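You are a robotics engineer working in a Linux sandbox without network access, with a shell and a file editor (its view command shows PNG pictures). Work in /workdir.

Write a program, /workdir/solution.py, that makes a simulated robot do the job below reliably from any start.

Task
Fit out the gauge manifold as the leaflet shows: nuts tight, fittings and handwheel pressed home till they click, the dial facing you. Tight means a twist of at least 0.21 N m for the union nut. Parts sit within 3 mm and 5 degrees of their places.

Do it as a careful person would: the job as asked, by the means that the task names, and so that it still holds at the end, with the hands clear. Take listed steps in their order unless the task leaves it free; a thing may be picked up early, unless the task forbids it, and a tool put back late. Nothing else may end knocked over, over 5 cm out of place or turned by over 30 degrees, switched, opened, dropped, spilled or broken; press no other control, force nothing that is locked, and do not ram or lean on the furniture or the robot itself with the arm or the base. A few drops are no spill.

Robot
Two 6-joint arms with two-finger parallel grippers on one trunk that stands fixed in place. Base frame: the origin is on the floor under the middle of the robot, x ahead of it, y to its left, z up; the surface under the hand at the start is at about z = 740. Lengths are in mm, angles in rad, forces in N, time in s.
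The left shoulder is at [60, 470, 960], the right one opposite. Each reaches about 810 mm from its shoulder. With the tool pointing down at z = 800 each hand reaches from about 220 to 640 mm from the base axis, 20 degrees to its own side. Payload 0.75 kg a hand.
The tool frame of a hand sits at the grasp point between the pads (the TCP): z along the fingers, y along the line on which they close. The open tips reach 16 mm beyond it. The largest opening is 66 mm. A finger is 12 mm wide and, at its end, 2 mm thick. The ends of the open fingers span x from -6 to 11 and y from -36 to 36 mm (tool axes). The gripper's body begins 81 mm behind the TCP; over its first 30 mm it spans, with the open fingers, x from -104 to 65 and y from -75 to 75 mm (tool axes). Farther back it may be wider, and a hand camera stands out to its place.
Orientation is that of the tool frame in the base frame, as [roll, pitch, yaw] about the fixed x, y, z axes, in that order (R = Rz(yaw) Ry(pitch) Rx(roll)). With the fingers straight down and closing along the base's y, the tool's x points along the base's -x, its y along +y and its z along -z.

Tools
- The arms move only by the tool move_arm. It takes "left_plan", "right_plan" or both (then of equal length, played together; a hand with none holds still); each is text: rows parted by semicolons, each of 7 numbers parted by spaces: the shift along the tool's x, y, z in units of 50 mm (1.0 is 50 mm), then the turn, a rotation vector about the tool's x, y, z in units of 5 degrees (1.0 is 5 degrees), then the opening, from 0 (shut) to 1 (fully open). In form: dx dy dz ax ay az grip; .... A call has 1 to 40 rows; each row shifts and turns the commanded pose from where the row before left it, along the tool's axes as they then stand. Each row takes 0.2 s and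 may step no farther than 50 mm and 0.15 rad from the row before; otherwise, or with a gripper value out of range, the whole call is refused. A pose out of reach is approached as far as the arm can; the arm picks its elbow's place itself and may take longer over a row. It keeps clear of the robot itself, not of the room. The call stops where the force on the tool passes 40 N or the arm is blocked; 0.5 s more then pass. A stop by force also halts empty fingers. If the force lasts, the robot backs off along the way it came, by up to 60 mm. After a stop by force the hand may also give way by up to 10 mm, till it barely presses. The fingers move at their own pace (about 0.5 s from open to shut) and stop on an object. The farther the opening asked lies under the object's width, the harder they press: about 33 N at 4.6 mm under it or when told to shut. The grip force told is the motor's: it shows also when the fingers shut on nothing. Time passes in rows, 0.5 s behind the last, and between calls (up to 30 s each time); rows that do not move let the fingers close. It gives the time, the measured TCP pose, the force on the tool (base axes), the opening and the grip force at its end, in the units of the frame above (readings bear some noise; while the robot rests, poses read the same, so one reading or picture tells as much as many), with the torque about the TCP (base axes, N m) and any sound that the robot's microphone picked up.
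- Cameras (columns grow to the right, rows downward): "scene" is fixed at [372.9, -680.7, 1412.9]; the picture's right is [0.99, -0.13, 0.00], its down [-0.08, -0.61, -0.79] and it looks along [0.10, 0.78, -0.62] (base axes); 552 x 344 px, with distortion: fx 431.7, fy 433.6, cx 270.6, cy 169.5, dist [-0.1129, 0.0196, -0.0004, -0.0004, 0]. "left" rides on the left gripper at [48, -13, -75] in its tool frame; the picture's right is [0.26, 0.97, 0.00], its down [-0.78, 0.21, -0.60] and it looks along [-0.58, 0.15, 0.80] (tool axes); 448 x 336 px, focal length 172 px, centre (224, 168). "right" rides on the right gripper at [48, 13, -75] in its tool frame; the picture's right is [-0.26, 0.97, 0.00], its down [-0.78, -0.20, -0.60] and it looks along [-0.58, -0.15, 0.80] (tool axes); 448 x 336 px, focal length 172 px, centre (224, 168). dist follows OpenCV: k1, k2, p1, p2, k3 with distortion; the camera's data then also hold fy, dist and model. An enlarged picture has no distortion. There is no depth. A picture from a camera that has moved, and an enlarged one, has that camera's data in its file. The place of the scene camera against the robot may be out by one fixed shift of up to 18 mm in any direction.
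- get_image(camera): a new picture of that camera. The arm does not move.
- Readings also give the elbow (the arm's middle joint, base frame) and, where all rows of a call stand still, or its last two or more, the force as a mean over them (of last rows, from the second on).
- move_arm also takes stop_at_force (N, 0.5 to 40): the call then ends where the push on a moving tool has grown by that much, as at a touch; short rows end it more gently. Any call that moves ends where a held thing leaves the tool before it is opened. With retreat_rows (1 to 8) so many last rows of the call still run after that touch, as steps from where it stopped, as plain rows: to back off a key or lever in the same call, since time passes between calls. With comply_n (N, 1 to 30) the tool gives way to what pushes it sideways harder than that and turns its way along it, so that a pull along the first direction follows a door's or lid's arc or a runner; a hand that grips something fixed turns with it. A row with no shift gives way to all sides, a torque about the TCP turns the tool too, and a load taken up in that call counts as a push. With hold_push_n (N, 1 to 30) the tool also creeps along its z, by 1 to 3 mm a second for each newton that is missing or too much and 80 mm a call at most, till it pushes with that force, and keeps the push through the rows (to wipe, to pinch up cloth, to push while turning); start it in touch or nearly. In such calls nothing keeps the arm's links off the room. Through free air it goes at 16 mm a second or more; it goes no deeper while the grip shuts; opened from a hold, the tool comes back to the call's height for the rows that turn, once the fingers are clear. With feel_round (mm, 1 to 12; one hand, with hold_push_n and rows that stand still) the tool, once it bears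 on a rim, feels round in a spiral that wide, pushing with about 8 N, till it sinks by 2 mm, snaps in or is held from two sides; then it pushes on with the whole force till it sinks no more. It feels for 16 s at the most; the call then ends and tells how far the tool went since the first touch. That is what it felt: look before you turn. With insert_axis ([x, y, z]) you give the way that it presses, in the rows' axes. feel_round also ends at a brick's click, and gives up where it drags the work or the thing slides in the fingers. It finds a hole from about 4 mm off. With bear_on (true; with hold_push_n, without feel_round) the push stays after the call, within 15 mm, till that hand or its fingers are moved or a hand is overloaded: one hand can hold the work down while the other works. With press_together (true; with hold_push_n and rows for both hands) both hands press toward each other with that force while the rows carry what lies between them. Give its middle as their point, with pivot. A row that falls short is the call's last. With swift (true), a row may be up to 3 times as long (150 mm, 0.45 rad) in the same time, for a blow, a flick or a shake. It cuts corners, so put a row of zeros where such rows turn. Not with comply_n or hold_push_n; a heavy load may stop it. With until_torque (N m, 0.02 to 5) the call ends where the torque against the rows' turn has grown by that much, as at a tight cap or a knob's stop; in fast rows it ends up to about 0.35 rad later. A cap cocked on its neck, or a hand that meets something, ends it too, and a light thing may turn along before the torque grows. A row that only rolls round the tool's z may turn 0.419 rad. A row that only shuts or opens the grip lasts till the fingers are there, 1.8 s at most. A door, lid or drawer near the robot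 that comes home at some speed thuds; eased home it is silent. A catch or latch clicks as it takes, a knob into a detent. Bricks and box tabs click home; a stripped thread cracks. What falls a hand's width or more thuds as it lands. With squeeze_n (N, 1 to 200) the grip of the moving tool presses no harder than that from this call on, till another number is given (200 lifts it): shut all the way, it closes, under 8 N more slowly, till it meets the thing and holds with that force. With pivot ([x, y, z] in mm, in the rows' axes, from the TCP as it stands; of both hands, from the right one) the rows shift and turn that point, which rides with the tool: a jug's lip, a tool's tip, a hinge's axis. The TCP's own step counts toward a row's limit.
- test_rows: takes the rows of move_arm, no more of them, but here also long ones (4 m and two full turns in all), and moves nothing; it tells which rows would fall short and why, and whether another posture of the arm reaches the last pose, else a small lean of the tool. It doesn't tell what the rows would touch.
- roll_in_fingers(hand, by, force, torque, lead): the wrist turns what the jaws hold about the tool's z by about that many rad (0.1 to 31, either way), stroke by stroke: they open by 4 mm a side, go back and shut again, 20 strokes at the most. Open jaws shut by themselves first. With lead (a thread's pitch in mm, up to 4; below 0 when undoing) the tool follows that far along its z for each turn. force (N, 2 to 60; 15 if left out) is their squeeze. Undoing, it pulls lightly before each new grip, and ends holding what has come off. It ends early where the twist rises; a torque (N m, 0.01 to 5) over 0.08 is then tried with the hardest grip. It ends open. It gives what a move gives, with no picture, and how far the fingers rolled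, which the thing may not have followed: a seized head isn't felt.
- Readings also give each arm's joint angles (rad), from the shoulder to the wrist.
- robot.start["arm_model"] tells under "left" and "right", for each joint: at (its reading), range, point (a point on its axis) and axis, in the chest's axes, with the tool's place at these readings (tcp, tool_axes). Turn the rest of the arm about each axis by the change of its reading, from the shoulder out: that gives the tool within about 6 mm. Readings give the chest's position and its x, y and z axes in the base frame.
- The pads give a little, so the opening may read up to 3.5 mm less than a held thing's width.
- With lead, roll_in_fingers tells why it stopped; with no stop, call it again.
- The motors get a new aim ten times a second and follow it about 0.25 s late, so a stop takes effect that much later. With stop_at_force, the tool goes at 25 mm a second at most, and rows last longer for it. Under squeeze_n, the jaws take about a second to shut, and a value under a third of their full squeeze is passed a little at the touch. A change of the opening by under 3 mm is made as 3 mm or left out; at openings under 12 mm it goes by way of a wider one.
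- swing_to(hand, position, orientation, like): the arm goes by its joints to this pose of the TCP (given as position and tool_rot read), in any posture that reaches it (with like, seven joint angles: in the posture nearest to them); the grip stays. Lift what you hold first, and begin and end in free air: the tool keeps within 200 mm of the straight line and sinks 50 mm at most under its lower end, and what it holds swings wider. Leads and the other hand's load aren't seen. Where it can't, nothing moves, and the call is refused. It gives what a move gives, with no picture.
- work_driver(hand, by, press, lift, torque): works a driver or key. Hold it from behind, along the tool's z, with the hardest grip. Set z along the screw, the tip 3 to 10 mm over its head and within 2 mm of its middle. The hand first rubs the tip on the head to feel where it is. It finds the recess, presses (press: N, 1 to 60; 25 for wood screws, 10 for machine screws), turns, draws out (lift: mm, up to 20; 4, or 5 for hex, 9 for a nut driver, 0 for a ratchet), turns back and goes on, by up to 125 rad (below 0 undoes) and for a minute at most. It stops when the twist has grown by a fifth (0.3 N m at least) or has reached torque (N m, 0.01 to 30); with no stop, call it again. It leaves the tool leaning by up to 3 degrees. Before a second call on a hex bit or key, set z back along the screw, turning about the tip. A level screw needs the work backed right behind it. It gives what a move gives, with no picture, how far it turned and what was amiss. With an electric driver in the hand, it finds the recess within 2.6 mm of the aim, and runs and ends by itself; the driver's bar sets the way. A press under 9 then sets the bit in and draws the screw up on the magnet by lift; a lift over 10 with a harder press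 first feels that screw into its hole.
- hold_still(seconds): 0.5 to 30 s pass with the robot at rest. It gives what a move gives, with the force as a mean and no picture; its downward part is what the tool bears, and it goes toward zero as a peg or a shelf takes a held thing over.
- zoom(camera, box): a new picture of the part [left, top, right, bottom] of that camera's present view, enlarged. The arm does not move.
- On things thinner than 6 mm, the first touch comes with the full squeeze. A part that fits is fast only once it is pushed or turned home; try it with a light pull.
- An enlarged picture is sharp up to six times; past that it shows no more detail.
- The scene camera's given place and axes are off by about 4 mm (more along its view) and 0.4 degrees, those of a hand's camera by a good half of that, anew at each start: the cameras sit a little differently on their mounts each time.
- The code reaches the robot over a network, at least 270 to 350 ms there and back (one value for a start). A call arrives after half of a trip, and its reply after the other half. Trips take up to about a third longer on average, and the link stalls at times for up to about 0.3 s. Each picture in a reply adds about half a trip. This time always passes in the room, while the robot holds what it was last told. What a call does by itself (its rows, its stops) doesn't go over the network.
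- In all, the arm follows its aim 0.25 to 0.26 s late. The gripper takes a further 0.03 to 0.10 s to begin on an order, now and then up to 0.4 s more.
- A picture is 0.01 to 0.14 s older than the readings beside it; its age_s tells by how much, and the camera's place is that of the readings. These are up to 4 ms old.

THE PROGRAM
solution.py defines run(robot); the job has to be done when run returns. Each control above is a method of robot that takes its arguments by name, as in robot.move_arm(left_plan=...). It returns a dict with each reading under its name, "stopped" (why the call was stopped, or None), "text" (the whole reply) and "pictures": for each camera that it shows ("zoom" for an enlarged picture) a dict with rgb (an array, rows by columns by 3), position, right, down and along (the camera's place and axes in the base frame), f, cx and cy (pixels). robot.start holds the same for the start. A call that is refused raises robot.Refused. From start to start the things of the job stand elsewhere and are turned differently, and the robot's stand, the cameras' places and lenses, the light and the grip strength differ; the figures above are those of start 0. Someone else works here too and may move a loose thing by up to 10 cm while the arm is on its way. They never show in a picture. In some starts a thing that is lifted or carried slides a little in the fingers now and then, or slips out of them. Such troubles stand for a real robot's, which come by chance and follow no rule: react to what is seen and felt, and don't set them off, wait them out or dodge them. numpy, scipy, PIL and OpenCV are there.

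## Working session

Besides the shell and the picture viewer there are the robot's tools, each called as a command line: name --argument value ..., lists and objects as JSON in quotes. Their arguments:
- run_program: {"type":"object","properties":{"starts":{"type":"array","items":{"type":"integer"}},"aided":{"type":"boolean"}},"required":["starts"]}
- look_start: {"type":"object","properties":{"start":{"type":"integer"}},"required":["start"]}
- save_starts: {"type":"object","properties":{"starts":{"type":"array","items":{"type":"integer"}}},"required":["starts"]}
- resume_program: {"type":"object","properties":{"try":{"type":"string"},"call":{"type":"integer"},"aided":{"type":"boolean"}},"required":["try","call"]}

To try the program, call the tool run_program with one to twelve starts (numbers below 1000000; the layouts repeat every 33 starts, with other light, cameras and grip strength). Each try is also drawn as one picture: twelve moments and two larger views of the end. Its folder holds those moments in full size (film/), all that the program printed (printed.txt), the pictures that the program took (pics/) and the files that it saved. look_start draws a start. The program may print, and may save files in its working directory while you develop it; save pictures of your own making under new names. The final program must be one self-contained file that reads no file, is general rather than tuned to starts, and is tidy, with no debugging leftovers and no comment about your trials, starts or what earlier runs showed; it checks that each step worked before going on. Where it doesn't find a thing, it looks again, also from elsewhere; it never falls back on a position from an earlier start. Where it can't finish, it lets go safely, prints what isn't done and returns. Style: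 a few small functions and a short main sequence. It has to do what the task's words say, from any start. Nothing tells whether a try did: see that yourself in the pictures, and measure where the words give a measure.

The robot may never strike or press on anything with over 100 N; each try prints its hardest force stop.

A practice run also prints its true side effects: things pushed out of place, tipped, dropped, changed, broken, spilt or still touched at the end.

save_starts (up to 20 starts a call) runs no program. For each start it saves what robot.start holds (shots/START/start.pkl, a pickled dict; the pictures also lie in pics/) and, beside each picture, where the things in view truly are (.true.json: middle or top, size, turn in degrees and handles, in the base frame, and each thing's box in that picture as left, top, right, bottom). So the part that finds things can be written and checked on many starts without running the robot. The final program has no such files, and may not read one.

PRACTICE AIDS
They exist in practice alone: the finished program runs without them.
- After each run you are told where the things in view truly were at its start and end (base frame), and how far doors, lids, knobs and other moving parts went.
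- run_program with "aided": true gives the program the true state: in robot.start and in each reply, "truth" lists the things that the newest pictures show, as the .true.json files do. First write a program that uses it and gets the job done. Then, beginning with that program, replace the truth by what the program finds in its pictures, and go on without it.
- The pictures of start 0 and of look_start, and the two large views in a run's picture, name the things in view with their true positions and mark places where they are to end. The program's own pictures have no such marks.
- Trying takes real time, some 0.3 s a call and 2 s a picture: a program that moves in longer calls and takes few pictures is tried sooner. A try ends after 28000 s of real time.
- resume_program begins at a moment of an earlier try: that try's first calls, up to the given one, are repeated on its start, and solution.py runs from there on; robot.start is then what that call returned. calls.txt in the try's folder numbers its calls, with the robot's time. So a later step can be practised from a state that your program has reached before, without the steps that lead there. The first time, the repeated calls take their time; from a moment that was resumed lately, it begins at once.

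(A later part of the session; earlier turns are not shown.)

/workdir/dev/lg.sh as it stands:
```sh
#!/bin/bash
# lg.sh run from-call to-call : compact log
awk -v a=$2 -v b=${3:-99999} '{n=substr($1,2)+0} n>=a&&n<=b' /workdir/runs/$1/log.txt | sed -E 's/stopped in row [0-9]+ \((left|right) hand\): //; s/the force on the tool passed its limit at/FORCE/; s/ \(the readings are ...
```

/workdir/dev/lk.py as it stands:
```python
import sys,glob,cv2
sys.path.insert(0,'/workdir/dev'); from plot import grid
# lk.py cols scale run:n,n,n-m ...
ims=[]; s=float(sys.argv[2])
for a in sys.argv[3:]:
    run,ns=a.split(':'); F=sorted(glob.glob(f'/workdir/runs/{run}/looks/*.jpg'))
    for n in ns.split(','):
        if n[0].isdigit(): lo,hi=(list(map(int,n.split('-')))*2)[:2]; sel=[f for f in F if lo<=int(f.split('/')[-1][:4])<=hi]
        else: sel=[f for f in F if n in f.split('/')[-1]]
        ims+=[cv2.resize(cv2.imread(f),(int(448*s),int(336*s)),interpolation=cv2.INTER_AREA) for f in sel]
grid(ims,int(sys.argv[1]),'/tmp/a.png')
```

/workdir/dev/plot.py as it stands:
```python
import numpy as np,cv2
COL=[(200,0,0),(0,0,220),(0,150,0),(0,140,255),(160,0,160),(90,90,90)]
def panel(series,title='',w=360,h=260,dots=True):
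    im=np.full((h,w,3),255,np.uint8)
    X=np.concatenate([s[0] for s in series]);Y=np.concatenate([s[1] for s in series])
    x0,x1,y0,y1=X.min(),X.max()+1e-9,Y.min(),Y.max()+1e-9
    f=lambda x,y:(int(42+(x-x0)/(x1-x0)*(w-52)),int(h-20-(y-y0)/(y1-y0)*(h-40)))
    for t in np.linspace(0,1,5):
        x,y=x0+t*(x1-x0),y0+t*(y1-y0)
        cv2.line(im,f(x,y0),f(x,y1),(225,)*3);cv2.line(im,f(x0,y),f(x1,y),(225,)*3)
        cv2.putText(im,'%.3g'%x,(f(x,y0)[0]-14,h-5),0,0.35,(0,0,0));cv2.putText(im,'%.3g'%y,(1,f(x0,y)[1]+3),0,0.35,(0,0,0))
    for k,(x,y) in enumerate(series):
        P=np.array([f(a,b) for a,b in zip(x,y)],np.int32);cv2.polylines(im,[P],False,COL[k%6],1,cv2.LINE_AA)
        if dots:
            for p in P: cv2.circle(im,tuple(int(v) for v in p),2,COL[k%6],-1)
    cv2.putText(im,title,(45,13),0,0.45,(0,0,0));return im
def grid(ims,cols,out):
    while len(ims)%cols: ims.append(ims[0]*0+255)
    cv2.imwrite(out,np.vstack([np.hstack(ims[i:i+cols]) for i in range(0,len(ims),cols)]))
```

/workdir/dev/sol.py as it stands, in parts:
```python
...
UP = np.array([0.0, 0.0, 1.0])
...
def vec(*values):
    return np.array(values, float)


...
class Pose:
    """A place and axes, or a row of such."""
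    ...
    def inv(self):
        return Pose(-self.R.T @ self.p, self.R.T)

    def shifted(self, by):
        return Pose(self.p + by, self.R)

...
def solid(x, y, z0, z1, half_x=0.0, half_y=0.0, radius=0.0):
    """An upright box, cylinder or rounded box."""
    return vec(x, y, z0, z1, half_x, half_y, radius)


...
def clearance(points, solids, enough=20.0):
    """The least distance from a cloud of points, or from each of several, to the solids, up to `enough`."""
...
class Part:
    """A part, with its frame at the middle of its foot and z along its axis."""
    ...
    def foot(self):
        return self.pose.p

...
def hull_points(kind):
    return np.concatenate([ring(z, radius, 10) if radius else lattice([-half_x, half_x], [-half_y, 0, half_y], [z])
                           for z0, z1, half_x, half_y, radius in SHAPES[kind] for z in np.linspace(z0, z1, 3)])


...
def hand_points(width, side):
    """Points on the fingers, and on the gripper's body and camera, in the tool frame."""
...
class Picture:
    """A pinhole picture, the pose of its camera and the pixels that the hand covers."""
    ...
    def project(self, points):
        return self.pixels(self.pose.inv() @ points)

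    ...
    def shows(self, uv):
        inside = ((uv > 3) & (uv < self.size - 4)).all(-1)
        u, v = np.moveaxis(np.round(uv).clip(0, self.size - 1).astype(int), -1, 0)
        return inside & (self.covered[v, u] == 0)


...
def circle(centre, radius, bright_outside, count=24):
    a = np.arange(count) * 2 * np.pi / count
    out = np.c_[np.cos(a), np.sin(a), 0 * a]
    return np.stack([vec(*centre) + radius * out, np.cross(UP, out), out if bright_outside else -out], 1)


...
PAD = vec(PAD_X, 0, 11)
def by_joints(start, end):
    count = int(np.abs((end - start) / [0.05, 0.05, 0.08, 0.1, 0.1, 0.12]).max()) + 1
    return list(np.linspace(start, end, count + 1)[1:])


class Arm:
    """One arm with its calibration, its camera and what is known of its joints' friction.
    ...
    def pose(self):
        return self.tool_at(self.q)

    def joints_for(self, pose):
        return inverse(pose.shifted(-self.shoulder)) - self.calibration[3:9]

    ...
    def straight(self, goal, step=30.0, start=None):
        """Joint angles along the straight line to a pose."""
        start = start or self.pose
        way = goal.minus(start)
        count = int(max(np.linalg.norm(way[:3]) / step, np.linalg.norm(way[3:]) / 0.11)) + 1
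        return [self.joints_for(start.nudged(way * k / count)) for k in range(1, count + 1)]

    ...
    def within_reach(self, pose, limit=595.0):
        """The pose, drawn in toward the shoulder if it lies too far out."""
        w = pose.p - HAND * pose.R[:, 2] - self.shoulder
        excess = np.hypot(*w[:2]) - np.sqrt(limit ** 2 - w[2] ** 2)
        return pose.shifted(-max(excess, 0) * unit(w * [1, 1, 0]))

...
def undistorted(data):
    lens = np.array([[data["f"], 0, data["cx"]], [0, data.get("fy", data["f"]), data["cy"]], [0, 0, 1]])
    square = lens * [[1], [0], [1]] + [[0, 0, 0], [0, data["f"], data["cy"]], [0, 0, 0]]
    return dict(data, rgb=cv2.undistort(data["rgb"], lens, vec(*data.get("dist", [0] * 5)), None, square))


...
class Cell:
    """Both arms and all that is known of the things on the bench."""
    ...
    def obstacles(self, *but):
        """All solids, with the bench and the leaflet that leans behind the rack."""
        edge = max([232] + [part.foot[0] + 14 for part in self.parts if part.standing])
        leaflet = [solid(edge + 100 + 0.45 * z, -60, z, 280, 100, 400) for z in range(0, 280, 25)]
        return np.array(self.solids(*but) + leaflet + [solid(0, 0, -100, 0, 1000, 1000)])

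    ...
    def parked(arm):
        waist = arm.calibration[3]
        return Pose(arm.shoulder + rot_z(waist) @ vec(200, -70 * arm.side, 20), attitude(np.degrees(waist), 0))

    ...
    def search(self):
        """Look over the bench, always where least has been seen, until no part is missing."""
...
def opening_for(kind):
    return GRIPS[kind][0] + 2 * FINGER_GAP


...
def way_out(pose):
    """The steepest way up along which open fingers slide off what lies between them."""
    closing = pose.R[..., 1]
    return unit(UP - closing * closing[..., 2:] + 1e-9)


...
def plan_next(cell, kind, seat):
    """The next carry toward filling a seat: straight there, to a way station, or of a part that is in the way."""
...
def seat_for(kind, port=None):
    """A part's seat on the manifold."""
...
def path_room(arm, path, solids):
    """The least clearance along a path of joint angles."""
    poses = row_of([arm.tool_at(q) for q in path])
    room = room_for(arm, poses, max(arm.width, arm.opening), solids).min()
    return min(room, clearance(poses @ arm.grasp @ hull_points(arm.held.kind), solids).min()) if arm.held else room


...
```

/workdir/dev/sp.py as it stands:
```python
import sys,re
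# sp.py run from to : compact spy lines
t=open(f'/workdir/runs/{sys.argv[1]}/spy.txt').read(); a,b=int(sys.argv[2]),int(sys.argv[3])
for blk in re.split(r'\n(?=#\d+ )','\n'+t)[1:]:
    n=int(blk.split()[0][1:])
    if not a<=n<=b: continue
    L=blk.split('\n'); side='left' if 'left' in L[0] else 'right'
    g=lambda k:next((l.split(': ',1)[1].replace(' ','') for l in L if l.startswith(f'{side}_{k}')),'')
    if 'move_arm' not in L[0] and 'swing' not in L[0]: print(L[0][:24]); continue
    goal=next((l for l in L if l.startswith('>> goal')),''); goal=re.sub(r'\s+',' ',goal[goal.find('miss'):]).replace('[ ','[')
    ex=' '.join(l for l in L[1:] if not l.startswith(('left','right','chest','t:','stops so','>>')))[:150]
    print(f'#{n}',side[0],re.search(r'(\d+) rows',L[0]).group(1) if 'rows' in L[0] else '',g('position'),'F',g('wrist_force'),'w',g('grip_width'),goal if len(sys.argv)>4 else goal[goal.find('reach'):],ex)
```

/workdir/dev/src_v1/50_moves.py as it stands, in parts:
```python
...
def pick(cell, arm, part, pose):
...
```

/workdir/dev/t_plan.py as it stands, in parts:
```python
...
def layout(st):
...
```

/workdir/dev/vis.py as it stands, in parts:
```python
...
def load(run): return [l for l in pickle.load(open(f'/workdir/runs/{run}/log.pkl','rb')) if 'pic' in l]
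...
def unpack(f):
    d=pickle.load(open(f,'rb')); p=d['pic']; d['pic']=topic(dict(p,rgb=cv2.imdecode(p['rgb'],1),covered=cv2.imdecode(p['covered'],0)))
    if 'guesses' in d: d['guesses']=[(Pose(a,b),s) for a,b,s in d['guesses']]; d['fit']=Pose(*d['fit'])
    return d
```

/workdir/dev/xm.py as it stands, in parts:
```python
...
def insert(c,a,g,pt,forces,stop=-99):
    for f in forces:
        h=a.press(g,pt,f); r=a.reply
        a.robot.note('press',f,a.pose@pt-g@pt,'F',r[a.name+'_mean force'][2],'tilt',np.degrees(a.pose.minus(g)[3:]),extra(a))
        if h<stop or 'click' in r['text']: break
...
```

```bash
cd /workdir/dev; python3 - <<'E'
import pickle,re,numpy as np
from sol import *
O=pickle.load(open('/workdir/runs/032_start0/body.pkl','rb'))
B=[]
for name,tilt,head,y,z,p,R,t in O:
    m=re.search(r"row (\d+): the arm would meet the robot's (\w+)",t)
    if m and z==770: B.append((name,tilt,head,Pose(p-vec(8*(int(m[1])-1)-4,0,0),R)))
B+=[('left',54,0,Pose(vec(227.5,52.3,839.2),Rotation.from_euler('xyz',[3.081,.951,-2.749]).as_matrix())),('right',54,0,Pose(vec(283,-25.6,783.8),Rotation.from_euler('xyz',[3.009,.948,2.916]).as_matrix()))]
res=[]
for x0 in range(100,240,5):
  for z0 in range(700,840,5):
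    S=[solid(x0-500,0,0,z0,500,1000)]
    d=[clearance(p@np.concatenate(hand_points(66,1 if n=='left' else -1)),S,300) for n,t,h,p in B]
    res.append((np.std(d),np.max(d),np.min(d),x0,z0))
for r in sorted(res)[:6]: print(np.round(r,1))
_,_,_,x0,z0=sorted(res)[0]
S=[solid(x0-500,0,0,z0,500,1000)]
print(sorted({(t,h,round(clearance(p@np.concatenate(hand_points(66,1 if n=='left' else -1)),S,300))) for n,t,h,p in B}))
from t_plan import layout
for st in range(20):
    c,M=layout(st); print(st,M[:2],min(p.foot[0]+M[0] for p in c.parts),min(p.foot[0] for p in c.parts),max(p.foot[0] for p in c.parts),min(p.foot[1] for p in c.parts),max(p.foot[1] for p in c.parts),len(c.parts))
E
grep -B12 "joint 2 at its end" /workdir/runs/028_start12/spy.txt | grep -E "position|joint" | head
```

```text
[  5.5  14.4  -5.  175.  835. ]
[  5.6  17.   -3.1 170.  835. ]
[  6.1  21.1   0.  170.  830. ]
[  6.2  24.1   1.9 165.  830. ]
[  6.3  12.3 -10.  180.  835. ]
[  6.3  20.5  -3.1 165.  835. ]
[(0, 0, -5), (35, -40, 0), (35, 0, 3), (35, 40, 0), (35, 80, -3), (50, -40, -5), (50, 0, 13), (50, 40, -5), (50, 80, -1), (54, 0, -3), (54, 0, -2), (55, -40, 0), (55, -40, 6), (55, 0, 14), (55, 40, 0), (55, 40, 6), (55, 80, -1), (65, -40, 0), (65, 0, -3), (65, 0, 2), (65, 40, -5), (65, 80, -2)]
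0 [460.   0.] 267.0 -193.0 162.0 -219.0 208.0 13
1 [410. 150.] 282.0 -128.0 224.0 -216.0 147.0 12
2 [460. -50.] 316.0 -144.0 208.0 -110.0 223.0 13
3 [460. 100.] 299.0 -161.0 224.0 -238.0 170.0 13
4 [460.  50.] 293.0 -167.0 175.0 -165.0 175.0 12
5 [460.   0.] 275.0 -185.0 110.0 -276.0 212.0 13
6 [ 460. -100.] 296.0 -164.0 189.0 -227.0 218.0 13
7 [460. 100.] 292.0 -168.0 110.0 -271.0 180.0 13
8 [510.  50.] 310.0 -200.0 110.0 -257.0 208.0 13
9 [460.   0.] 292.0 -168.0 182.0 -213.0 186.0 13
10 [460.   0.] 298.0 -162.0 110.0 -215.0 172.0 12
11 [460.  50.] 287.0 -173.0 169.0 -214.0 175.0 13
12 [510.   0.] 325.0 -185.0 130.0 -178.0 221.0 13
13 [460.   0.] 303.0 -157.0 110.0 -238.0 224.0 13
14 [460.   0.] 298.0 -162.0 172.0 -215.0 215.0 13
15 [460. -50.] 278.0 -182.0 110.0 -211.0 201.0 13
16 [460. 100.] 292.0 -168.0 179.0 -266.0 204.0 13
17 [460. -50.] 274.0 -186.0 110.0 -262.0 190.0 13
18 [ 460. -100.] 260.0 -200.0 110.0 -212.0 175.0 13
19 [410. 100.] 225.0 -185.0 170.0 -216.0 117.0 12
left_position: [396.6, -186.0, 836.7]
left_joint angles: [1.154, 1.237, 0.0, 0.414, -0.312, 0.759, 0.478]
left hand out of reach, approached as far as the arm can: row 4 (row 4: joint 2 at its end (1 is at the shoulder); short by 0.0 mm and 0.087 rad)
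left_position: [393.9, -179.0, 837.4]
left_joint angles: [1.103, 1.211, 0.0, 0.424, -0.035, 0.806, 0.045]
left hand out of reach, approached as far as the arm can: row 3 (row 3: joint 2 at its end (1 is at the shoulder); short by 7.0 mm and 0.017 rad)
left_position: [354.2, -218.8, 884.2]
left_joint angles: [1.182, 1.225, 0.0, 0.298, -0.079, 0.791, 0.079]
left hand out of reach, approached as far as the arm can: row 2 (row 2: joint 2 at its end (1 is at the shoulder); short by 22.0 mm and 0.035 rad)
left_position: [421.3, -158.1, 816.4]
```

```bash
cd /workdir/dev; cat > ck.py <<'E'
import sys,pickle; sys.path.insert(0,'/workdir/dev')
from sol import *
np.set_printoptions(precision=1,suppress=True,linewidth=170)
def un(x):
    if isinstance(x,list): return [un(y) for y in x]
    if isinstance(x,tuple): return Pose(*x[1:]) if x[0]=='Pose' else Part(x[1],un(x[2]),x[3]) if x[0]=='Part' else tuple(un(x[1]))
    return x
def load(run,k):
    d=pickle.load(open(f'/workdir/runs/{run}/ck_{k}.pkl','rb'))
    c=Cell.__new__(Cell); c.robot=None; c.parts=un(d['parts']); c.lost=un(d['lost']); c.arms=[]
    for v in d['arms']:
        a=Arm.__new__(Arm); vars(a).update({k:un(x) for k,x in v.items()}); a.robot=None; c.arms.append(a)
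    c.active=next(a for a in c.arms if a.name==d['active']); return c
E
python3 - <<'E'
from ck import *
def why(arm,goal,solids):
    start=arm.pose; print('start',start.p,'goal',goal.p,'cramped',path_room(arm,[arm.q],solids),'goal room',path_room(arm,[arm.joints_for(goal)],solids),arm.width,arm.opening)
    for height in range(0,290,40):
        over=[arm.within_reach(pose.shifted(UP*max(height-pose.p[2],rise)),601) for pose,rise in((start,0),(goal,10))]
        across=by_joints(arm.joints_for(over[0]),arm.joints_for(over[1])); up,down=arm.straight(over[0],25),arm.straight(goal,10,over[1])
        print(height,[round(path_room(arm,x,solids),1) for x in(up,across,down)])
for run,k,port in(('031_start12',0,'dial'),('031_start3',3,'hose')):
    c=load(run,k); carry=plan_next(c,'ferrule',seat_for('ferrule',port)); arm=carry.arm; part=carry.part
    print(run,c.active.name,arm.name,part.foot,[(p.kind,p.foot) for p in c.parts if np.linalg.norm(p.foot-part.foot)<90])
    way,top=way_out(carry.pick),(part.pose@hull_points(part.kind))[:,2].max()
    over=carry.pick.shifted(way*np.clip(top+10-(carry.pick@PAD)[2],16,32)); arm.opening=opening_for('ferrule')
    if c.active is not arm: why(c.active,c.parked(c.active),c.obstacles())
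    why(arm,over,c.obstacles())
E
```

```text
031_start12 right left [ 28.9 215.5   0.1] [('ferrule', array([ 41.7, 155.8,  -0.1])), ('ferrule', array([ 28.9, 215.5,   0.1]))]
start [ 20.8 -47.2 181.5] goal [-257.  -403.7  239.2] cramped 20.0 goal room 20.0 66.0 66.0
0 [np.float64(20.0), np.float64(20.0), np.float64(20.0)]
40 [np.float64(20.0), np.float64(20.0), np.float64(20.0)]
80 [np.float64(20.0), np.float64(20.0), np.float64(20.0)]
120 [np.float64(20.0), np.float64(20.0), np.float64(20.0)]
160 [np.float64(20.0), np.float64(20.0), np.float64(20.0)]
200 [np.float64(20.0), np.float64(20.0), np.float64(20.0)]
240 [np.float64(20.0), np.float64(20.0), np.float64(20.0)]
280 [np.float64(20.0), np.float64(20.0), np.float64(20.0)]
start [-253.1  398.5  241.1] goal [ 30.5 214.6  39.3] cramped 20.0 goal room -3.850285675205839 66.0 25.0
0 [np.float64(20.0), np.float64(-2.1), np.float64(-3.9)]
40 [np.float64(20.0), np.float64(-2.1), np.float64(-3.9)]
80 [np.float64(20.0), np.float64(20.0), np.float64(-3.9)]
120 [np.float64(20.0), np.float64(20.0), np.float64(-3.9)]
160 [np.float64(20.0), np.float64(20.0), np.float64(-3.9)]
200 [np.float64(20.0), np.float64(20.0), np.float64(-3.9)]
240 [np.float64(20.0), np.float64(20.0), np.float64(-3.9)]
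280 [np.float64(20.0), np.float64(20.0), np.float64(-3.9)]
031_start3 left left [223.2  75.4   0.8] [('ferrule', array([223.2,  75.4,   0.8]))]
start [ -4.1 -12.3  96.2] goal [215.1  81.1  37.3] cramped 17.636795629728955 goal room 0.26416599505907357 24.8 25.0
0 [np.float64(17.6), np.float64(-5.5), np.float64(0.3)]
40 [np.float64(17.6), np.float64(-5.5), np.float64(0.3)]
80 [np.float64(17.6), np.float64(-6.5), np.float64(0.3)]
120 [np.float64(20.0), np.float64(-0.7), np.float64(0.3)]
160 [np.float64(20.0), np.float64(-0.7), np.float64(0.3)]
200 [np.float64(20.0), np.float64(-0.7), np.float64(0.3)]
240 [np.float64(20.0), np.float64(0.6), np.float64(0.3)]
280 [np.float64(20.0), np.float64(5.2), np.float64(0.3)]
```

```bash
cd /workdir/dev; python3 - <<'E'
from t_plan import *
from plot import grid
ims=[]
for st in (1,3,2,19):
    S=pickle.load(open(f'/workdir/shots/{st}/start.pkl','rb')); c,M=layout(st)
    pic=Picture(undistorted(S['pictures']['scene'])); im=cv2.resize(pic.rgb[...,::-1].astype(np.uint8),None,fx=2,fy=2,interpolation=cv2.INTER_CUBIC)
    for x in (230,):
      for z in (0,100,200):
        uv=2*pic.project(M+np.array([[x+0.45*z,y,z] for y in np.arange(-250,251,50)]))
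        for u,v in uv: cv2.circle(im,(int(u),int(v)),2,(0,0,255),-1)
    ims.append(im[100:,400:])
grid(ims,2,'/tmp/a.png')
E
```

```text
(no output)
```

View /tmp/a.png

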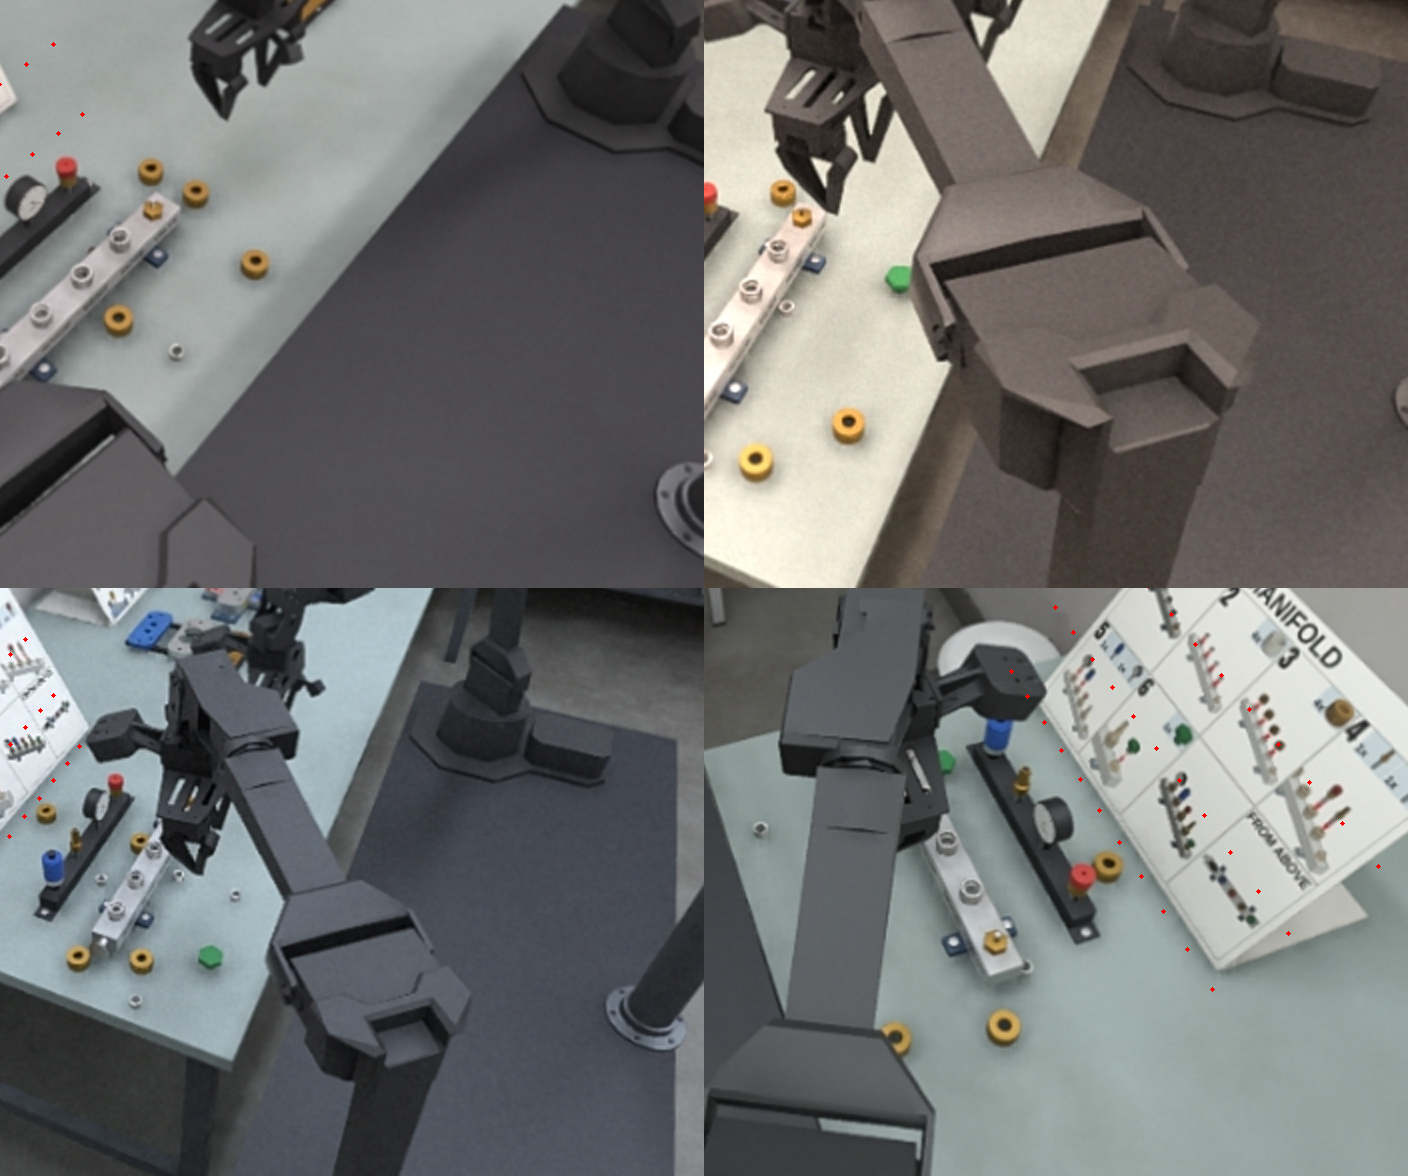

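```bash
cd /workdir/dev; cat vis.py | head -30; python3 - <<'E'
from vis import *
import glob
from plot import grid
ims=[]
for run in ('031_start3','031_start1','031_start0','031_start12','031_start2','031_start9'):
    best=[]
    for f in sorted(glob.glob(f'/workdir/runs/{run}/looks/*wide.pkl'))[:30]:
        d=pickle.load(open(f,'rb'))
        if not d['ok']: continue
        pic=unpack(d['pic']) if 'unpack' in globals() else None
        pts=np.array([[245+.45*z,y,z] for y in range(-250,200,25) for z in(0,60,120)])
        best.append((pic.shows(pic.project(pts)).mean()*((pic.pose.inv()@pts)[:,2]>0).mean(),f))
    pic=unpack(pickle.load(open(max(best)[1],'rb'))['pic'])
    # rectified top view at z=0
    xs,ys=np.meshgrid(np.arange(320,60,-1.),np.arange(260,-330,-1.),indexing='ij')
    uv=pic.project(np.stack([xs,ys,0*xs],-1).reshape(-1,3)).reshape(*xs.shape,2).astype(np.float32)
    im=cv2.remap(pic.rgb[...,::-1].astype(np.uint8),uv,None,cv2.INTER_LINEAR)
    for x in(230,250,270): im[320-x,::4]=(0,0,255)
    cv2.putText(im,run,(3,250),0,.6,(0,255,255),1); ims.append(im)
grid(ims,2,'/tmp/a.png')
E
```

```text
import pickle,cv2,numpy as np,sys
sys.path.insert(0,'/workdir/dev')
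from sol import *
import sol
from plot import grid
np.set_printoptions(precision=2,suppress=True,linewidth=170)
def load(run): return [l for l in pickle.load(open(f'/workdir/runs/{run}/log.pkl','rb')) if 'pic' in l]
def topic(d):
    p=Picture(dict(rgb=d['rgb'],f=d['f'],cx=d['centre'][0]+.5,cy=d['centre'][1]+.5,right=d['R'][:,0],down=d['R'][:,1],along=d['R'][:,2],position=d['p']))
    p.covered=d['covered']; return p
def draw(pic,items,text='',s=1.0,crop=None,rot=True):
    im=(255*(pic.rgb[...,::-1]/255.)**0.7).astype(np.uint8); im=cv2.resize(im,None,fx=s,fy=s,interpolation=cv2.INTER_AREA if s<1 else cv2.INTER_CUBIC)
    for kind,pose,col in items:
        e=part_edges(kind,pose.inv()@pic.pose.p); uv=pic.project(pose@e[:,0]); uv=uv[pic.shows(uv)]
        for u,v in (uv+.5)*s-.5: cv2.circle(im,(int(u*16),int(v*16)),14,col,-1,cv2.LINE_AA,4)
    if rot: im=cv2.rotate(im,cv2.ROTATE_180)
    if crop: im=im[:,int(crop[0]*s):int(crop[1]*s)].copy()
    cv2.putText(im,text,(3,12),0,0.42,(0,255,255)); return im
NAMES={'nozzle':'hose','fitting':'vent','gauge':'dial'}
def kind_of(n): n=n.split()[-1]; return NAMES.get(n,n)
def unpack(f):
    d=pickle.load(open(f,'rb')); p=d['pic']; d['pic']=topic(dict(p,rgb=cv2.imdecode(p['rgb'],1),covered=cv2.imdecode(p['covered'],0)))
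    if 'guesses' in d: d['guesses']=[(Pose(a,b),s) for a,b,s in d['guesses']]; d['fit']=Pose(*d['fit'])
    return dTraceback (most recent call last):
  File "<stdin>", line 10, in <module>
  File "/workdir/dev/vis.py", line 22, in unpack
    d=pickle.load(open(f,'rb')); p=d['pic']; d['pic']=topic(dict(p,rgb=cv2.imdecode(p['rgb'],1),covered=cv2.imdecode(p['covered'],0)))
                  ~~~~^^^^^^^^
TypeError: expected str, bytes or os.PathLike object, not dict
```

View /tmp/a.png

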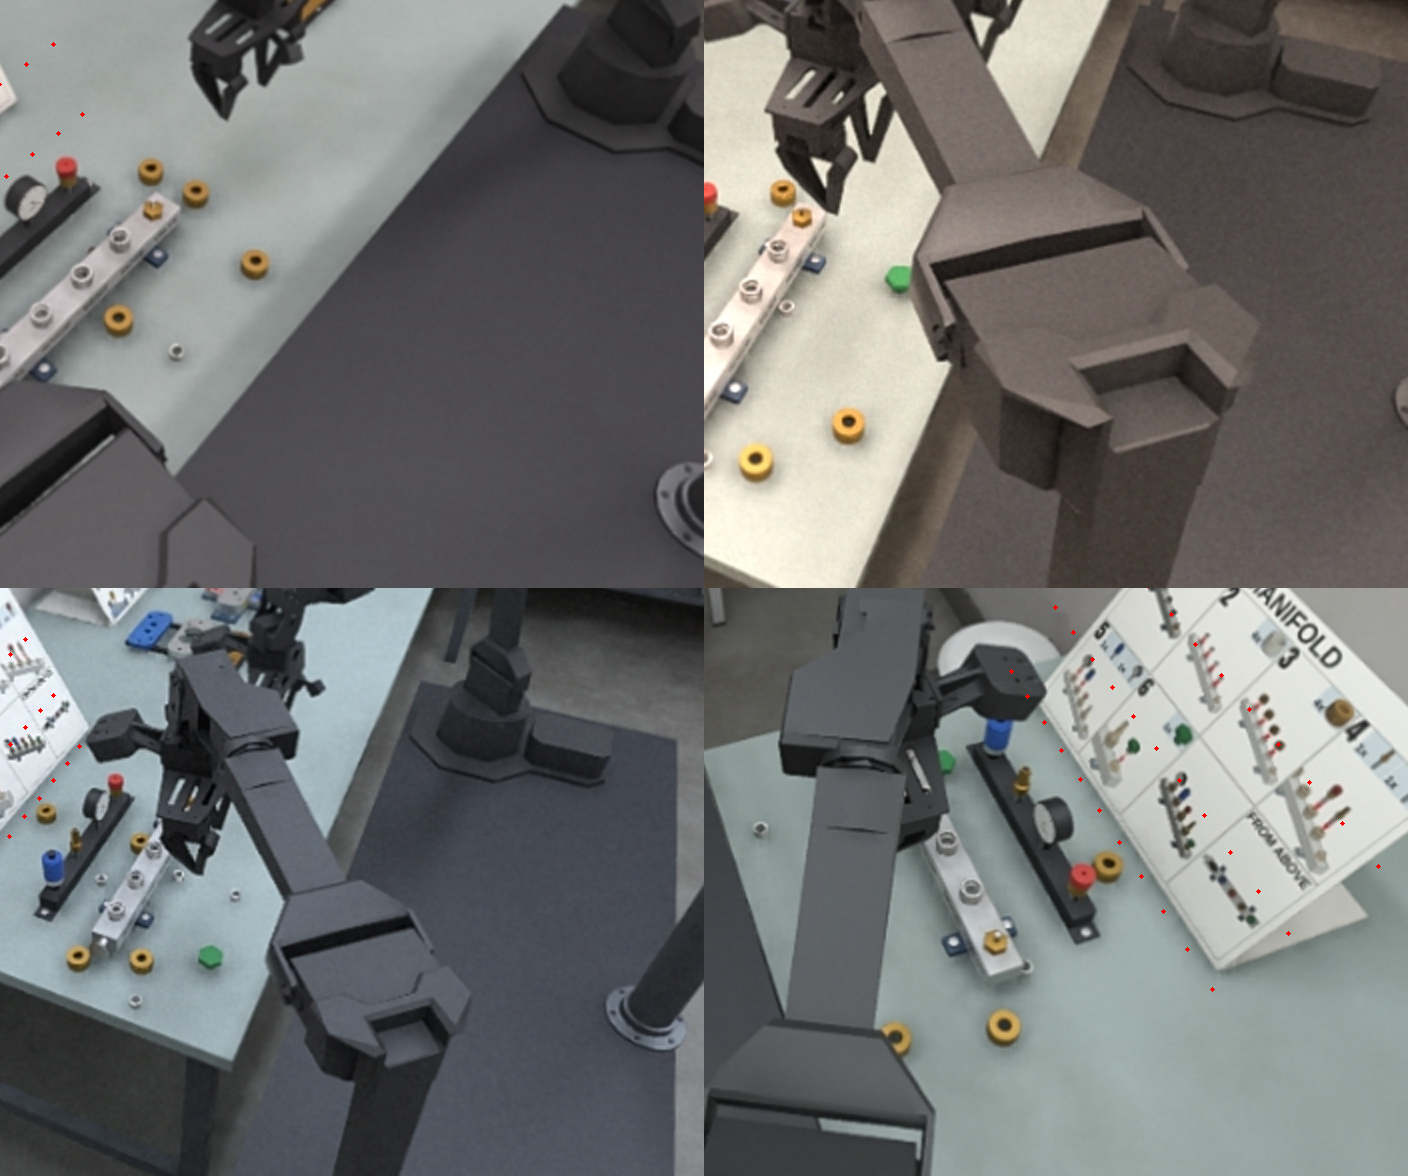

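```bash
cd /workdir/dev; python3 - <<'E'
from vis import *
import glob
ims=[]
for run in ('031_start3','031_start1','031_start0','031_start12','031_start2','031_start9','031_start4','031_start14'):
    best=[]
    for f in sorted(glob.glob(f'/workdir/runs/{run}/looks/*wide.pkl'))[:30]:
        d=unpack(f)
        if not d['ok']: continue
        pic=d['pic']
        pts=np.array([[245+.45*z,y,z] for y in range(-250,200,25) for z in(0,60,120)])
        best.append((pic.shows(pic.project(pts)).mean()*((pic.pose.inv()@pts)[:,2]>0).mean(),f))
    pic=unpack(max(best)[1])['pic']
    xs,ys=np.meshgrid(np.arange(320,60,-1.),np.arange(260,-330,-1.),indexing='ij')
    uv=pic.project(np.stack([xs,ys,0*xs],-1).reshape(-1,3)).reshape(*xs.shape,2).astype(np.float32)
    im=cv2.remap(pic.rgb[...,::-1].astype(np.uint8),uv,None,cv2.INTER_LINEAR)
    for x in(230,250,270): im[320-x,::4]=(0,0,255)
    cv2.putText(im,run,(3,250),0,.6,(0,255,255),1); ims.append(im)
grid(ims,2,'/tmp/a.png')
E
```

```text
(no output)
```

View /tmp/a.png

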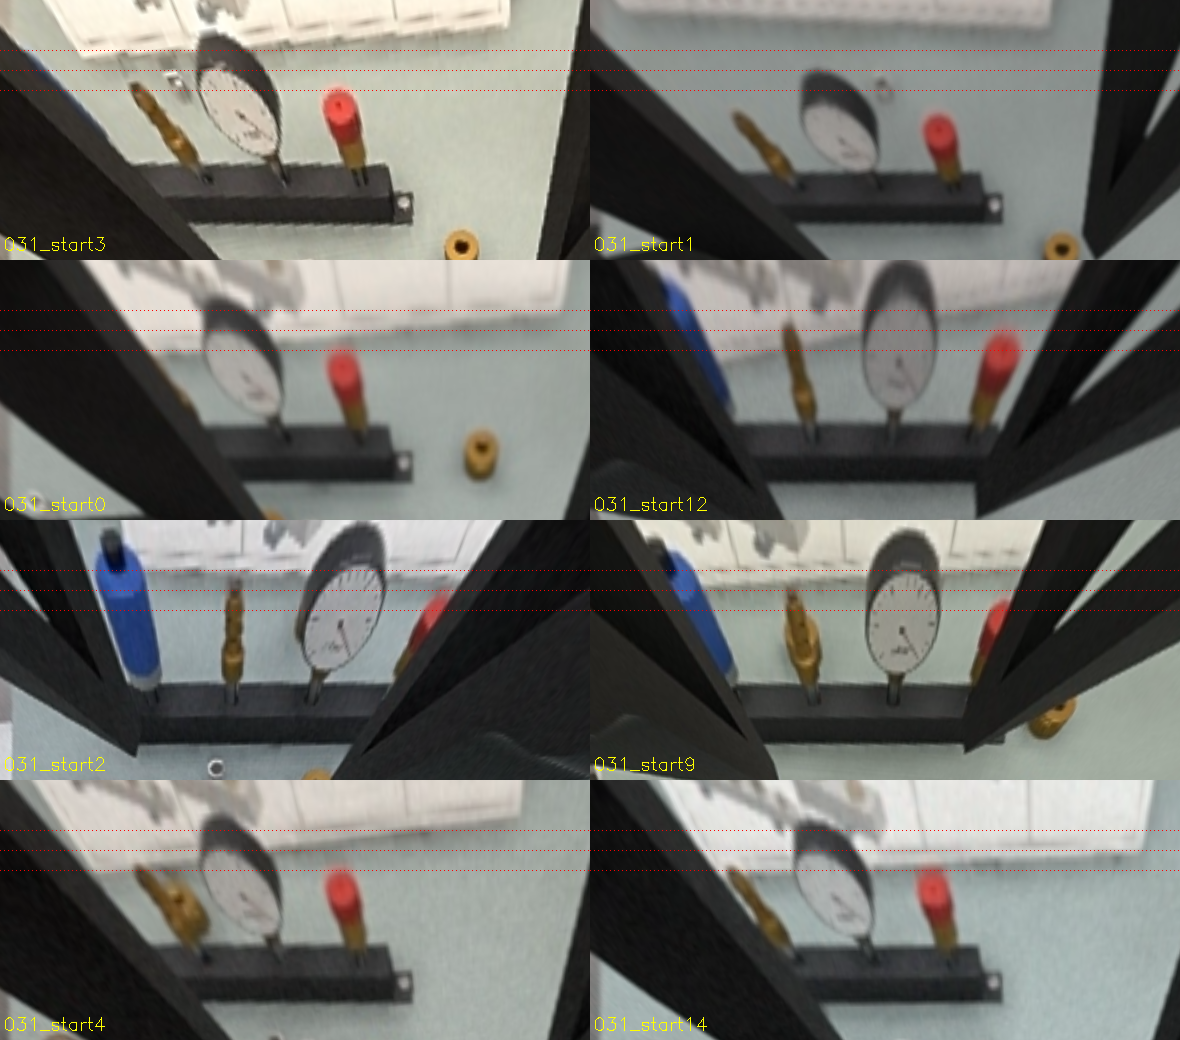

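```bash
cd /workdir/dev; for s in 1 2; do ./lg.sh 031_start$s 230 | grep -E "push (True|False) 2[0-9]\.|!! " | awk '{print $1,$2,$3,$4,$(NF-1),$NF}' | cut -c1-60 | tr '\n' ';' | cut -c1-2600; echo; echo; done; python3 sp.py 031_start2 442 450 v | cut -c1-230;  python3 lk.py 4 0.75 031_start2:446,453,454,468
```

```text
#236 !! Upset a of reach;#262 push False 22.2@0/0.3 20.2@3/0.6 20.2@3/0.6;#282 push True 23.0@0/0.5 -1.1@4/1.1 -1.2@5/0.6;#312 !! Upset a of reach;#340 push True 22.3@0/0.1 -1.2@4/1.5 -1.3@5/0.5;#367 !! Upset a of reach;#390 push False 21.9@0/1.8 20.3@3/2.4 20.7@3/2.3;#411 push True 20.2@0/0.9 -0.5@4/1.0 -0.4@5/0.9;#436 !! Upset a of reach;#457 push False 21.6@0/0.2 20.6@2/0.5 20.6@3/0.5;#478 push False 23.3@0/0.5 20.5@2/0.8 20.5@3/0.6;#499 push False 21.4@0/0.2 20.6@2/0.5 20.3@3/0.7;#529 push True 21.2@0/1.6 -1.1@4/1.2 -0.5@5/1.1;#556 !! Upset a of reach;#572 push False 20.4@0/0.8 20.7@2/0.5 20.6@3/0.3;#583 push False 23.6@0/0.5 20.2@2/0.2 20.3@3/0.1;#603 push False 20.6@0/1.9 20.4@2/1.2 20.4@3/0.9;#619 push False 22.1@0/0.7 20.2@2/0.6 20.2@3/0.8;#642 push False 22.2@0/0.6 20.2@2/1.3 20.2@3/1.3;#657 push False 22.5@0/0.2 20.5@2/1.2 20.4@3/1.2;#658 !! Upset the go in;#681 push False 23.1@0/0.5 20.3@2/0.7 20.2@3/0.6;#699 push False 22.7@0/0.4 20.7@2/0.5 20.4@3/0.3;#718 push False 21.0@0/0.8 20.4@2/0.4 20.4@3/0.3;#735 push False 22.1@0/0.4 20.5@2/0.6 20.4@3/0.6;#751 push False 23.9@0/1.3 20.5@2/1.0 20.4@3/1.1;#772 push False 24.1@0/2.2 21.6@2/1.2 21.6@3/1.3;#773 !! Upset the go in;#801 push True 23.3@0/0.7 1.2@4/0.8 1.5@5/0.3;#826 !! Upset a of reach;#847 push False 21.1@0/0.7 20.5@2/0.6 20.7@3/0.5;#858 push False 23.0@0/0.3 20.5@2/0.9 20.7@3/0.8;#875 push False 23.7@0/1.4 20.2@2/1.1 20.2@3/1.4;#889 push False 23.1@0/0.2 20.7@2/0.6 20.5@3/0.5;#905 push False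 21.3@0/0.7 20.6@2/1.2 20.4@3/0.9;#922 push False 22.4@0/1.4 20.8@2/0.5 20.8@3/0.7;#923 !! Upset the go in;#954 push False 24.6@0/2.3 20.9@2/1.4 20.9@3/1.1;#981 push True 22.2@0/0.3 -0.4@4/0.9 -0.4@5/0.7;#1007 !! Upset a of reach;#1037 push True 21.1@0/1.6 -0.9@4/0.9 -1.1@5/1.3;#1063 !! Upset a of reach;#1083 push False 20.8@0/0.8 20.7@2/1.4 20.7@3/1.0;#1097 push False 20.9@0/0.8 20.5@2/0.4 20.6@3/0.7;#1110 push False 20.4@0/0.9 20.4@2/0.8 20.7@3/1.3;#1128 push False 20.9@0/1.0 20.3@2/1.9 20.4@3/1.9;#1139 push False 20.8@0/0.6 20.6@2/1.0 20.4@3/0.7;#1155 push False 22.8@0/0.5 20.8@2/0.4 20.9@3/0.6;#1156 !! Upset the go in;#1178 push False 21.3@0/0.5 20.8@2/0.5 20.8@3/0.3;#1198 push False 20.7@0/1.4 20.4@2/0.2 20.4@3/0.5;#1211 push False 21.5@0/1.1 20.6@2/1.2 20.4@3/1.1;#1231 push False 22.0@0/0.8 20.8@2/0.6 20.7@3/0.6;#1251 push False 23.8@0/0.9 20.8@2/0.9 20.9@3/0.7;#1271 push False 22.9@0/0.4 20.6@2/0.5 20.7@3/0.6;#1272 !! Upset the go in;#1294 push False 22.5@0/0.7 20.6@2/0.7 20.6@3/0.6;#1308 push False 22.8@0/1.2 20.4@3/0.3 20.6@3/0.6;#1323 push False 23.7@0/0.5 20.6@2/0.2 20.5@3/0.4;#1341 push Fals


#448 !! Upset the the nut;#498 !! Upset a of reach;#518 push False 22.2@0/0.6 21.1@2/0.9 21.1@3/0.6;#538 push False 22.7@0/0.4 20.2@2/0.0 20.2@3/0.2;#552 push False 23.9@0/0.1 20.1@3/1.5 20.1@3/1.1;#573 push False 22.9@0/0.8 19.9@3/3.1 20.2@3/2.2;#587 push False 21.8@0/0.6 20.4@2/1.0 20.3@3/0.9;#613 push True 25.2@0/2.4 -0.9@4/2.6 -0.8@5/2.5;#646 !! Upset a of reach;#665 push False 20.7@0/0.7 20.1@2/0.6 20.1@3/0.5;#686 push False 23.1@0/0.5 20.1@2/1.1 19.9@3/1.5;#700 push False 21.0@0/1.4 20.3@2/0.1 20.2@3/0.3;#718 push False 23.9@0/1.4 20.3@2/1.9 20.2@3/1.9;#735 push False 21.4@0/1.5 20.0@3/0.3 20.0@3/0.5;#756 push False 23.7@0/0.6 19.8@2/0.6 20.0@3/0.3;#757 !! Upset the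 go in;#799 push True 23.0@0/1.1 -0.7@4/1.4 -0.8@5/1.7;#829 !! Upset a of reach;#854 push False 22.9@0/1.1 20.2@2/0.9 20.1@3/0.8;#871 push False 22.4@0/0.6 20.5@2/0.6 20.6@3/0.6;#893 push False 21.8@0/0.7 20.2@2/0.4 20.3@3/0.3;#906 push False 22.2@0/1.0 20.2@2/0.5 20.2@3/0.1;#926 push False 22.6@0/1.5 20.1@2/1.5 20.3@3/1.5;#945 push False 23.9@0/0.8 20.3@2/0.2 20.3@3/0.5;#946 !! Upset the go in;#968 push False 20.4@0/0.4 20.6@2/0.4 20.6@3/0.5;#983 push False 20.6@0/1.1 20.3@2/0.4 20.0@3/0.3;#999 push False 22.9@0/0.6 20.3@2/0.8 20.5@3/0.9;#1014 push False 20.5@0/0.6 20.6@2/0.4 20.6@3/0.1;#1032 push False 21.8@0/1.2 20.3@2/0.9 20.3@3/0.9;#1044 push False 24.1@0/0.2 20.6@2/0.9 20.7@3/0.9;#1045 !! Upset the go in;#1072 push False 23.2@0/0.9 21.7@2/0.7 21.6@3/0.7;#1082 push False 23.0@0/0.3 23.0@2/0.4 23.0@3/0.3;#1094 push False 23.4@0/0.0 23.2@2/0.2 23.3@3/0.1;#1109 push False 23.4@0/1.4 22.9@2/1.5 22.9@3/1.6;#1123 push False 23.3@0/1.2 19.0@3/3.5 12.4@3/5.2;#1134 push False 23.6@0/1.0 23.5@2/0.7 23.4@3/0.9;#1135 !! Upset the go in;#1135 !! Failed the be freed;#1161 push False 22.9@0/0.1 21.4@2/0.6 21.6@3/0.8;#1181 push False 21.9@0/0.7 21.4@2/1.1 21.3@3/1.1;#1193 push False 21.4@0/0.3 21.5@2/0.5 21.6@3/0.2;#1204 push False 23.5@0/1.0 23.4@2/1.1 23.5@3/1.5;#1224 push False 27.0@0/1.5 27.0@2/1.9 27.0@3/1.3;#1242 push False 22.1@0/0.8 22.3@2/1.7 22.3@3/1.7;#1243 !! Upset the go in;#1281 push False 21.7@0/1.0 21.0@2/1.6 21.0@3/1.6;#1297 push False 22.2@0/0.6 21.2@2/1.1 21.0@3/1.1;#1311 push False 21.3@0/1.4 21.2@2/1.3 21.1@3/0.9;#1329 push False 21.5@0/0.8 21.6@2/1.1 21.7@3/0.6;#1345 push False 23.2@0/1.4 21.0@2/1.2 21.0@3/1.0;#1360 push False 21.5@0/0.6 21.5@2/0.9 21.4@3/0.9;#1361 !! Upset the go in;#1388 push False 21.7@0/0.9 21.5@2/0.7 21.7@3/0.3;#1406 push False 20.9@0/0.4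 20.9@2/0.6 21.2@3/0.2;#1421 push False 21.8@0/0.5 21.1@2/1.0 21.1@3/1.2;#1441 push False 23.2@0/0.9 21.0@2/1.1 21.0@3/


#442 zoom {'camera': 'le
#443 l 33 [264.6,410.5,987.2] F [-0.1,-0.1,5.4] w 40.6 miss [0.4 -0.92 -0.44 -0.14 0.15 0.49] read-aim [0.28 -0.66 -0.1 0.1 0.63 0.35] sense [0 1 1 0 -1 0] reach 309 
#444 r 33 [500.2,-103.6,774.5] F [-14.2,-13.9,7.5] w 40.6 miss [-0.26 -0.15 1.27 -0.04 -0.31 0.26] read-aim [-0.17 -0.27 1.5 0.3 -0.23 -0.37] sense [0 1 1 0 -1 1] reach 570 
#445 get_image {'camera'
#446 zoom {'camera': 'ri
#447 r 4 [503.3,-97.2,760.2] F [-18.8,-16.7,3.2] w 40.8 miss [-0. 0.32 0.03 0.07 -0.15 0.04] read-aim [-0.01 0.12 1.41 0.52 -0.43 -0.46] sense [1 1 -1 -1 1 1] reach 575 
#448 r 2 [504.8,-96.8,760.3] F [-16.3,-14.6,3.8] w 17.6  
#449 r 2 [505.2,-96.7,760.2] F [-17.5,-16.5,2.5] w 26.6  
#450 r 6 [505.9,-96.9,795.5] F [0.9,2.0,-7.5] w 26.6 miss [-0.07 0.55 -0.18 -0.15 -0.13 0. ] read-aim [-0.07 2.82 1.2 0.13 -0.48 -0.14] sense [1 -1 -1 1 1 -1] reach 579 
```

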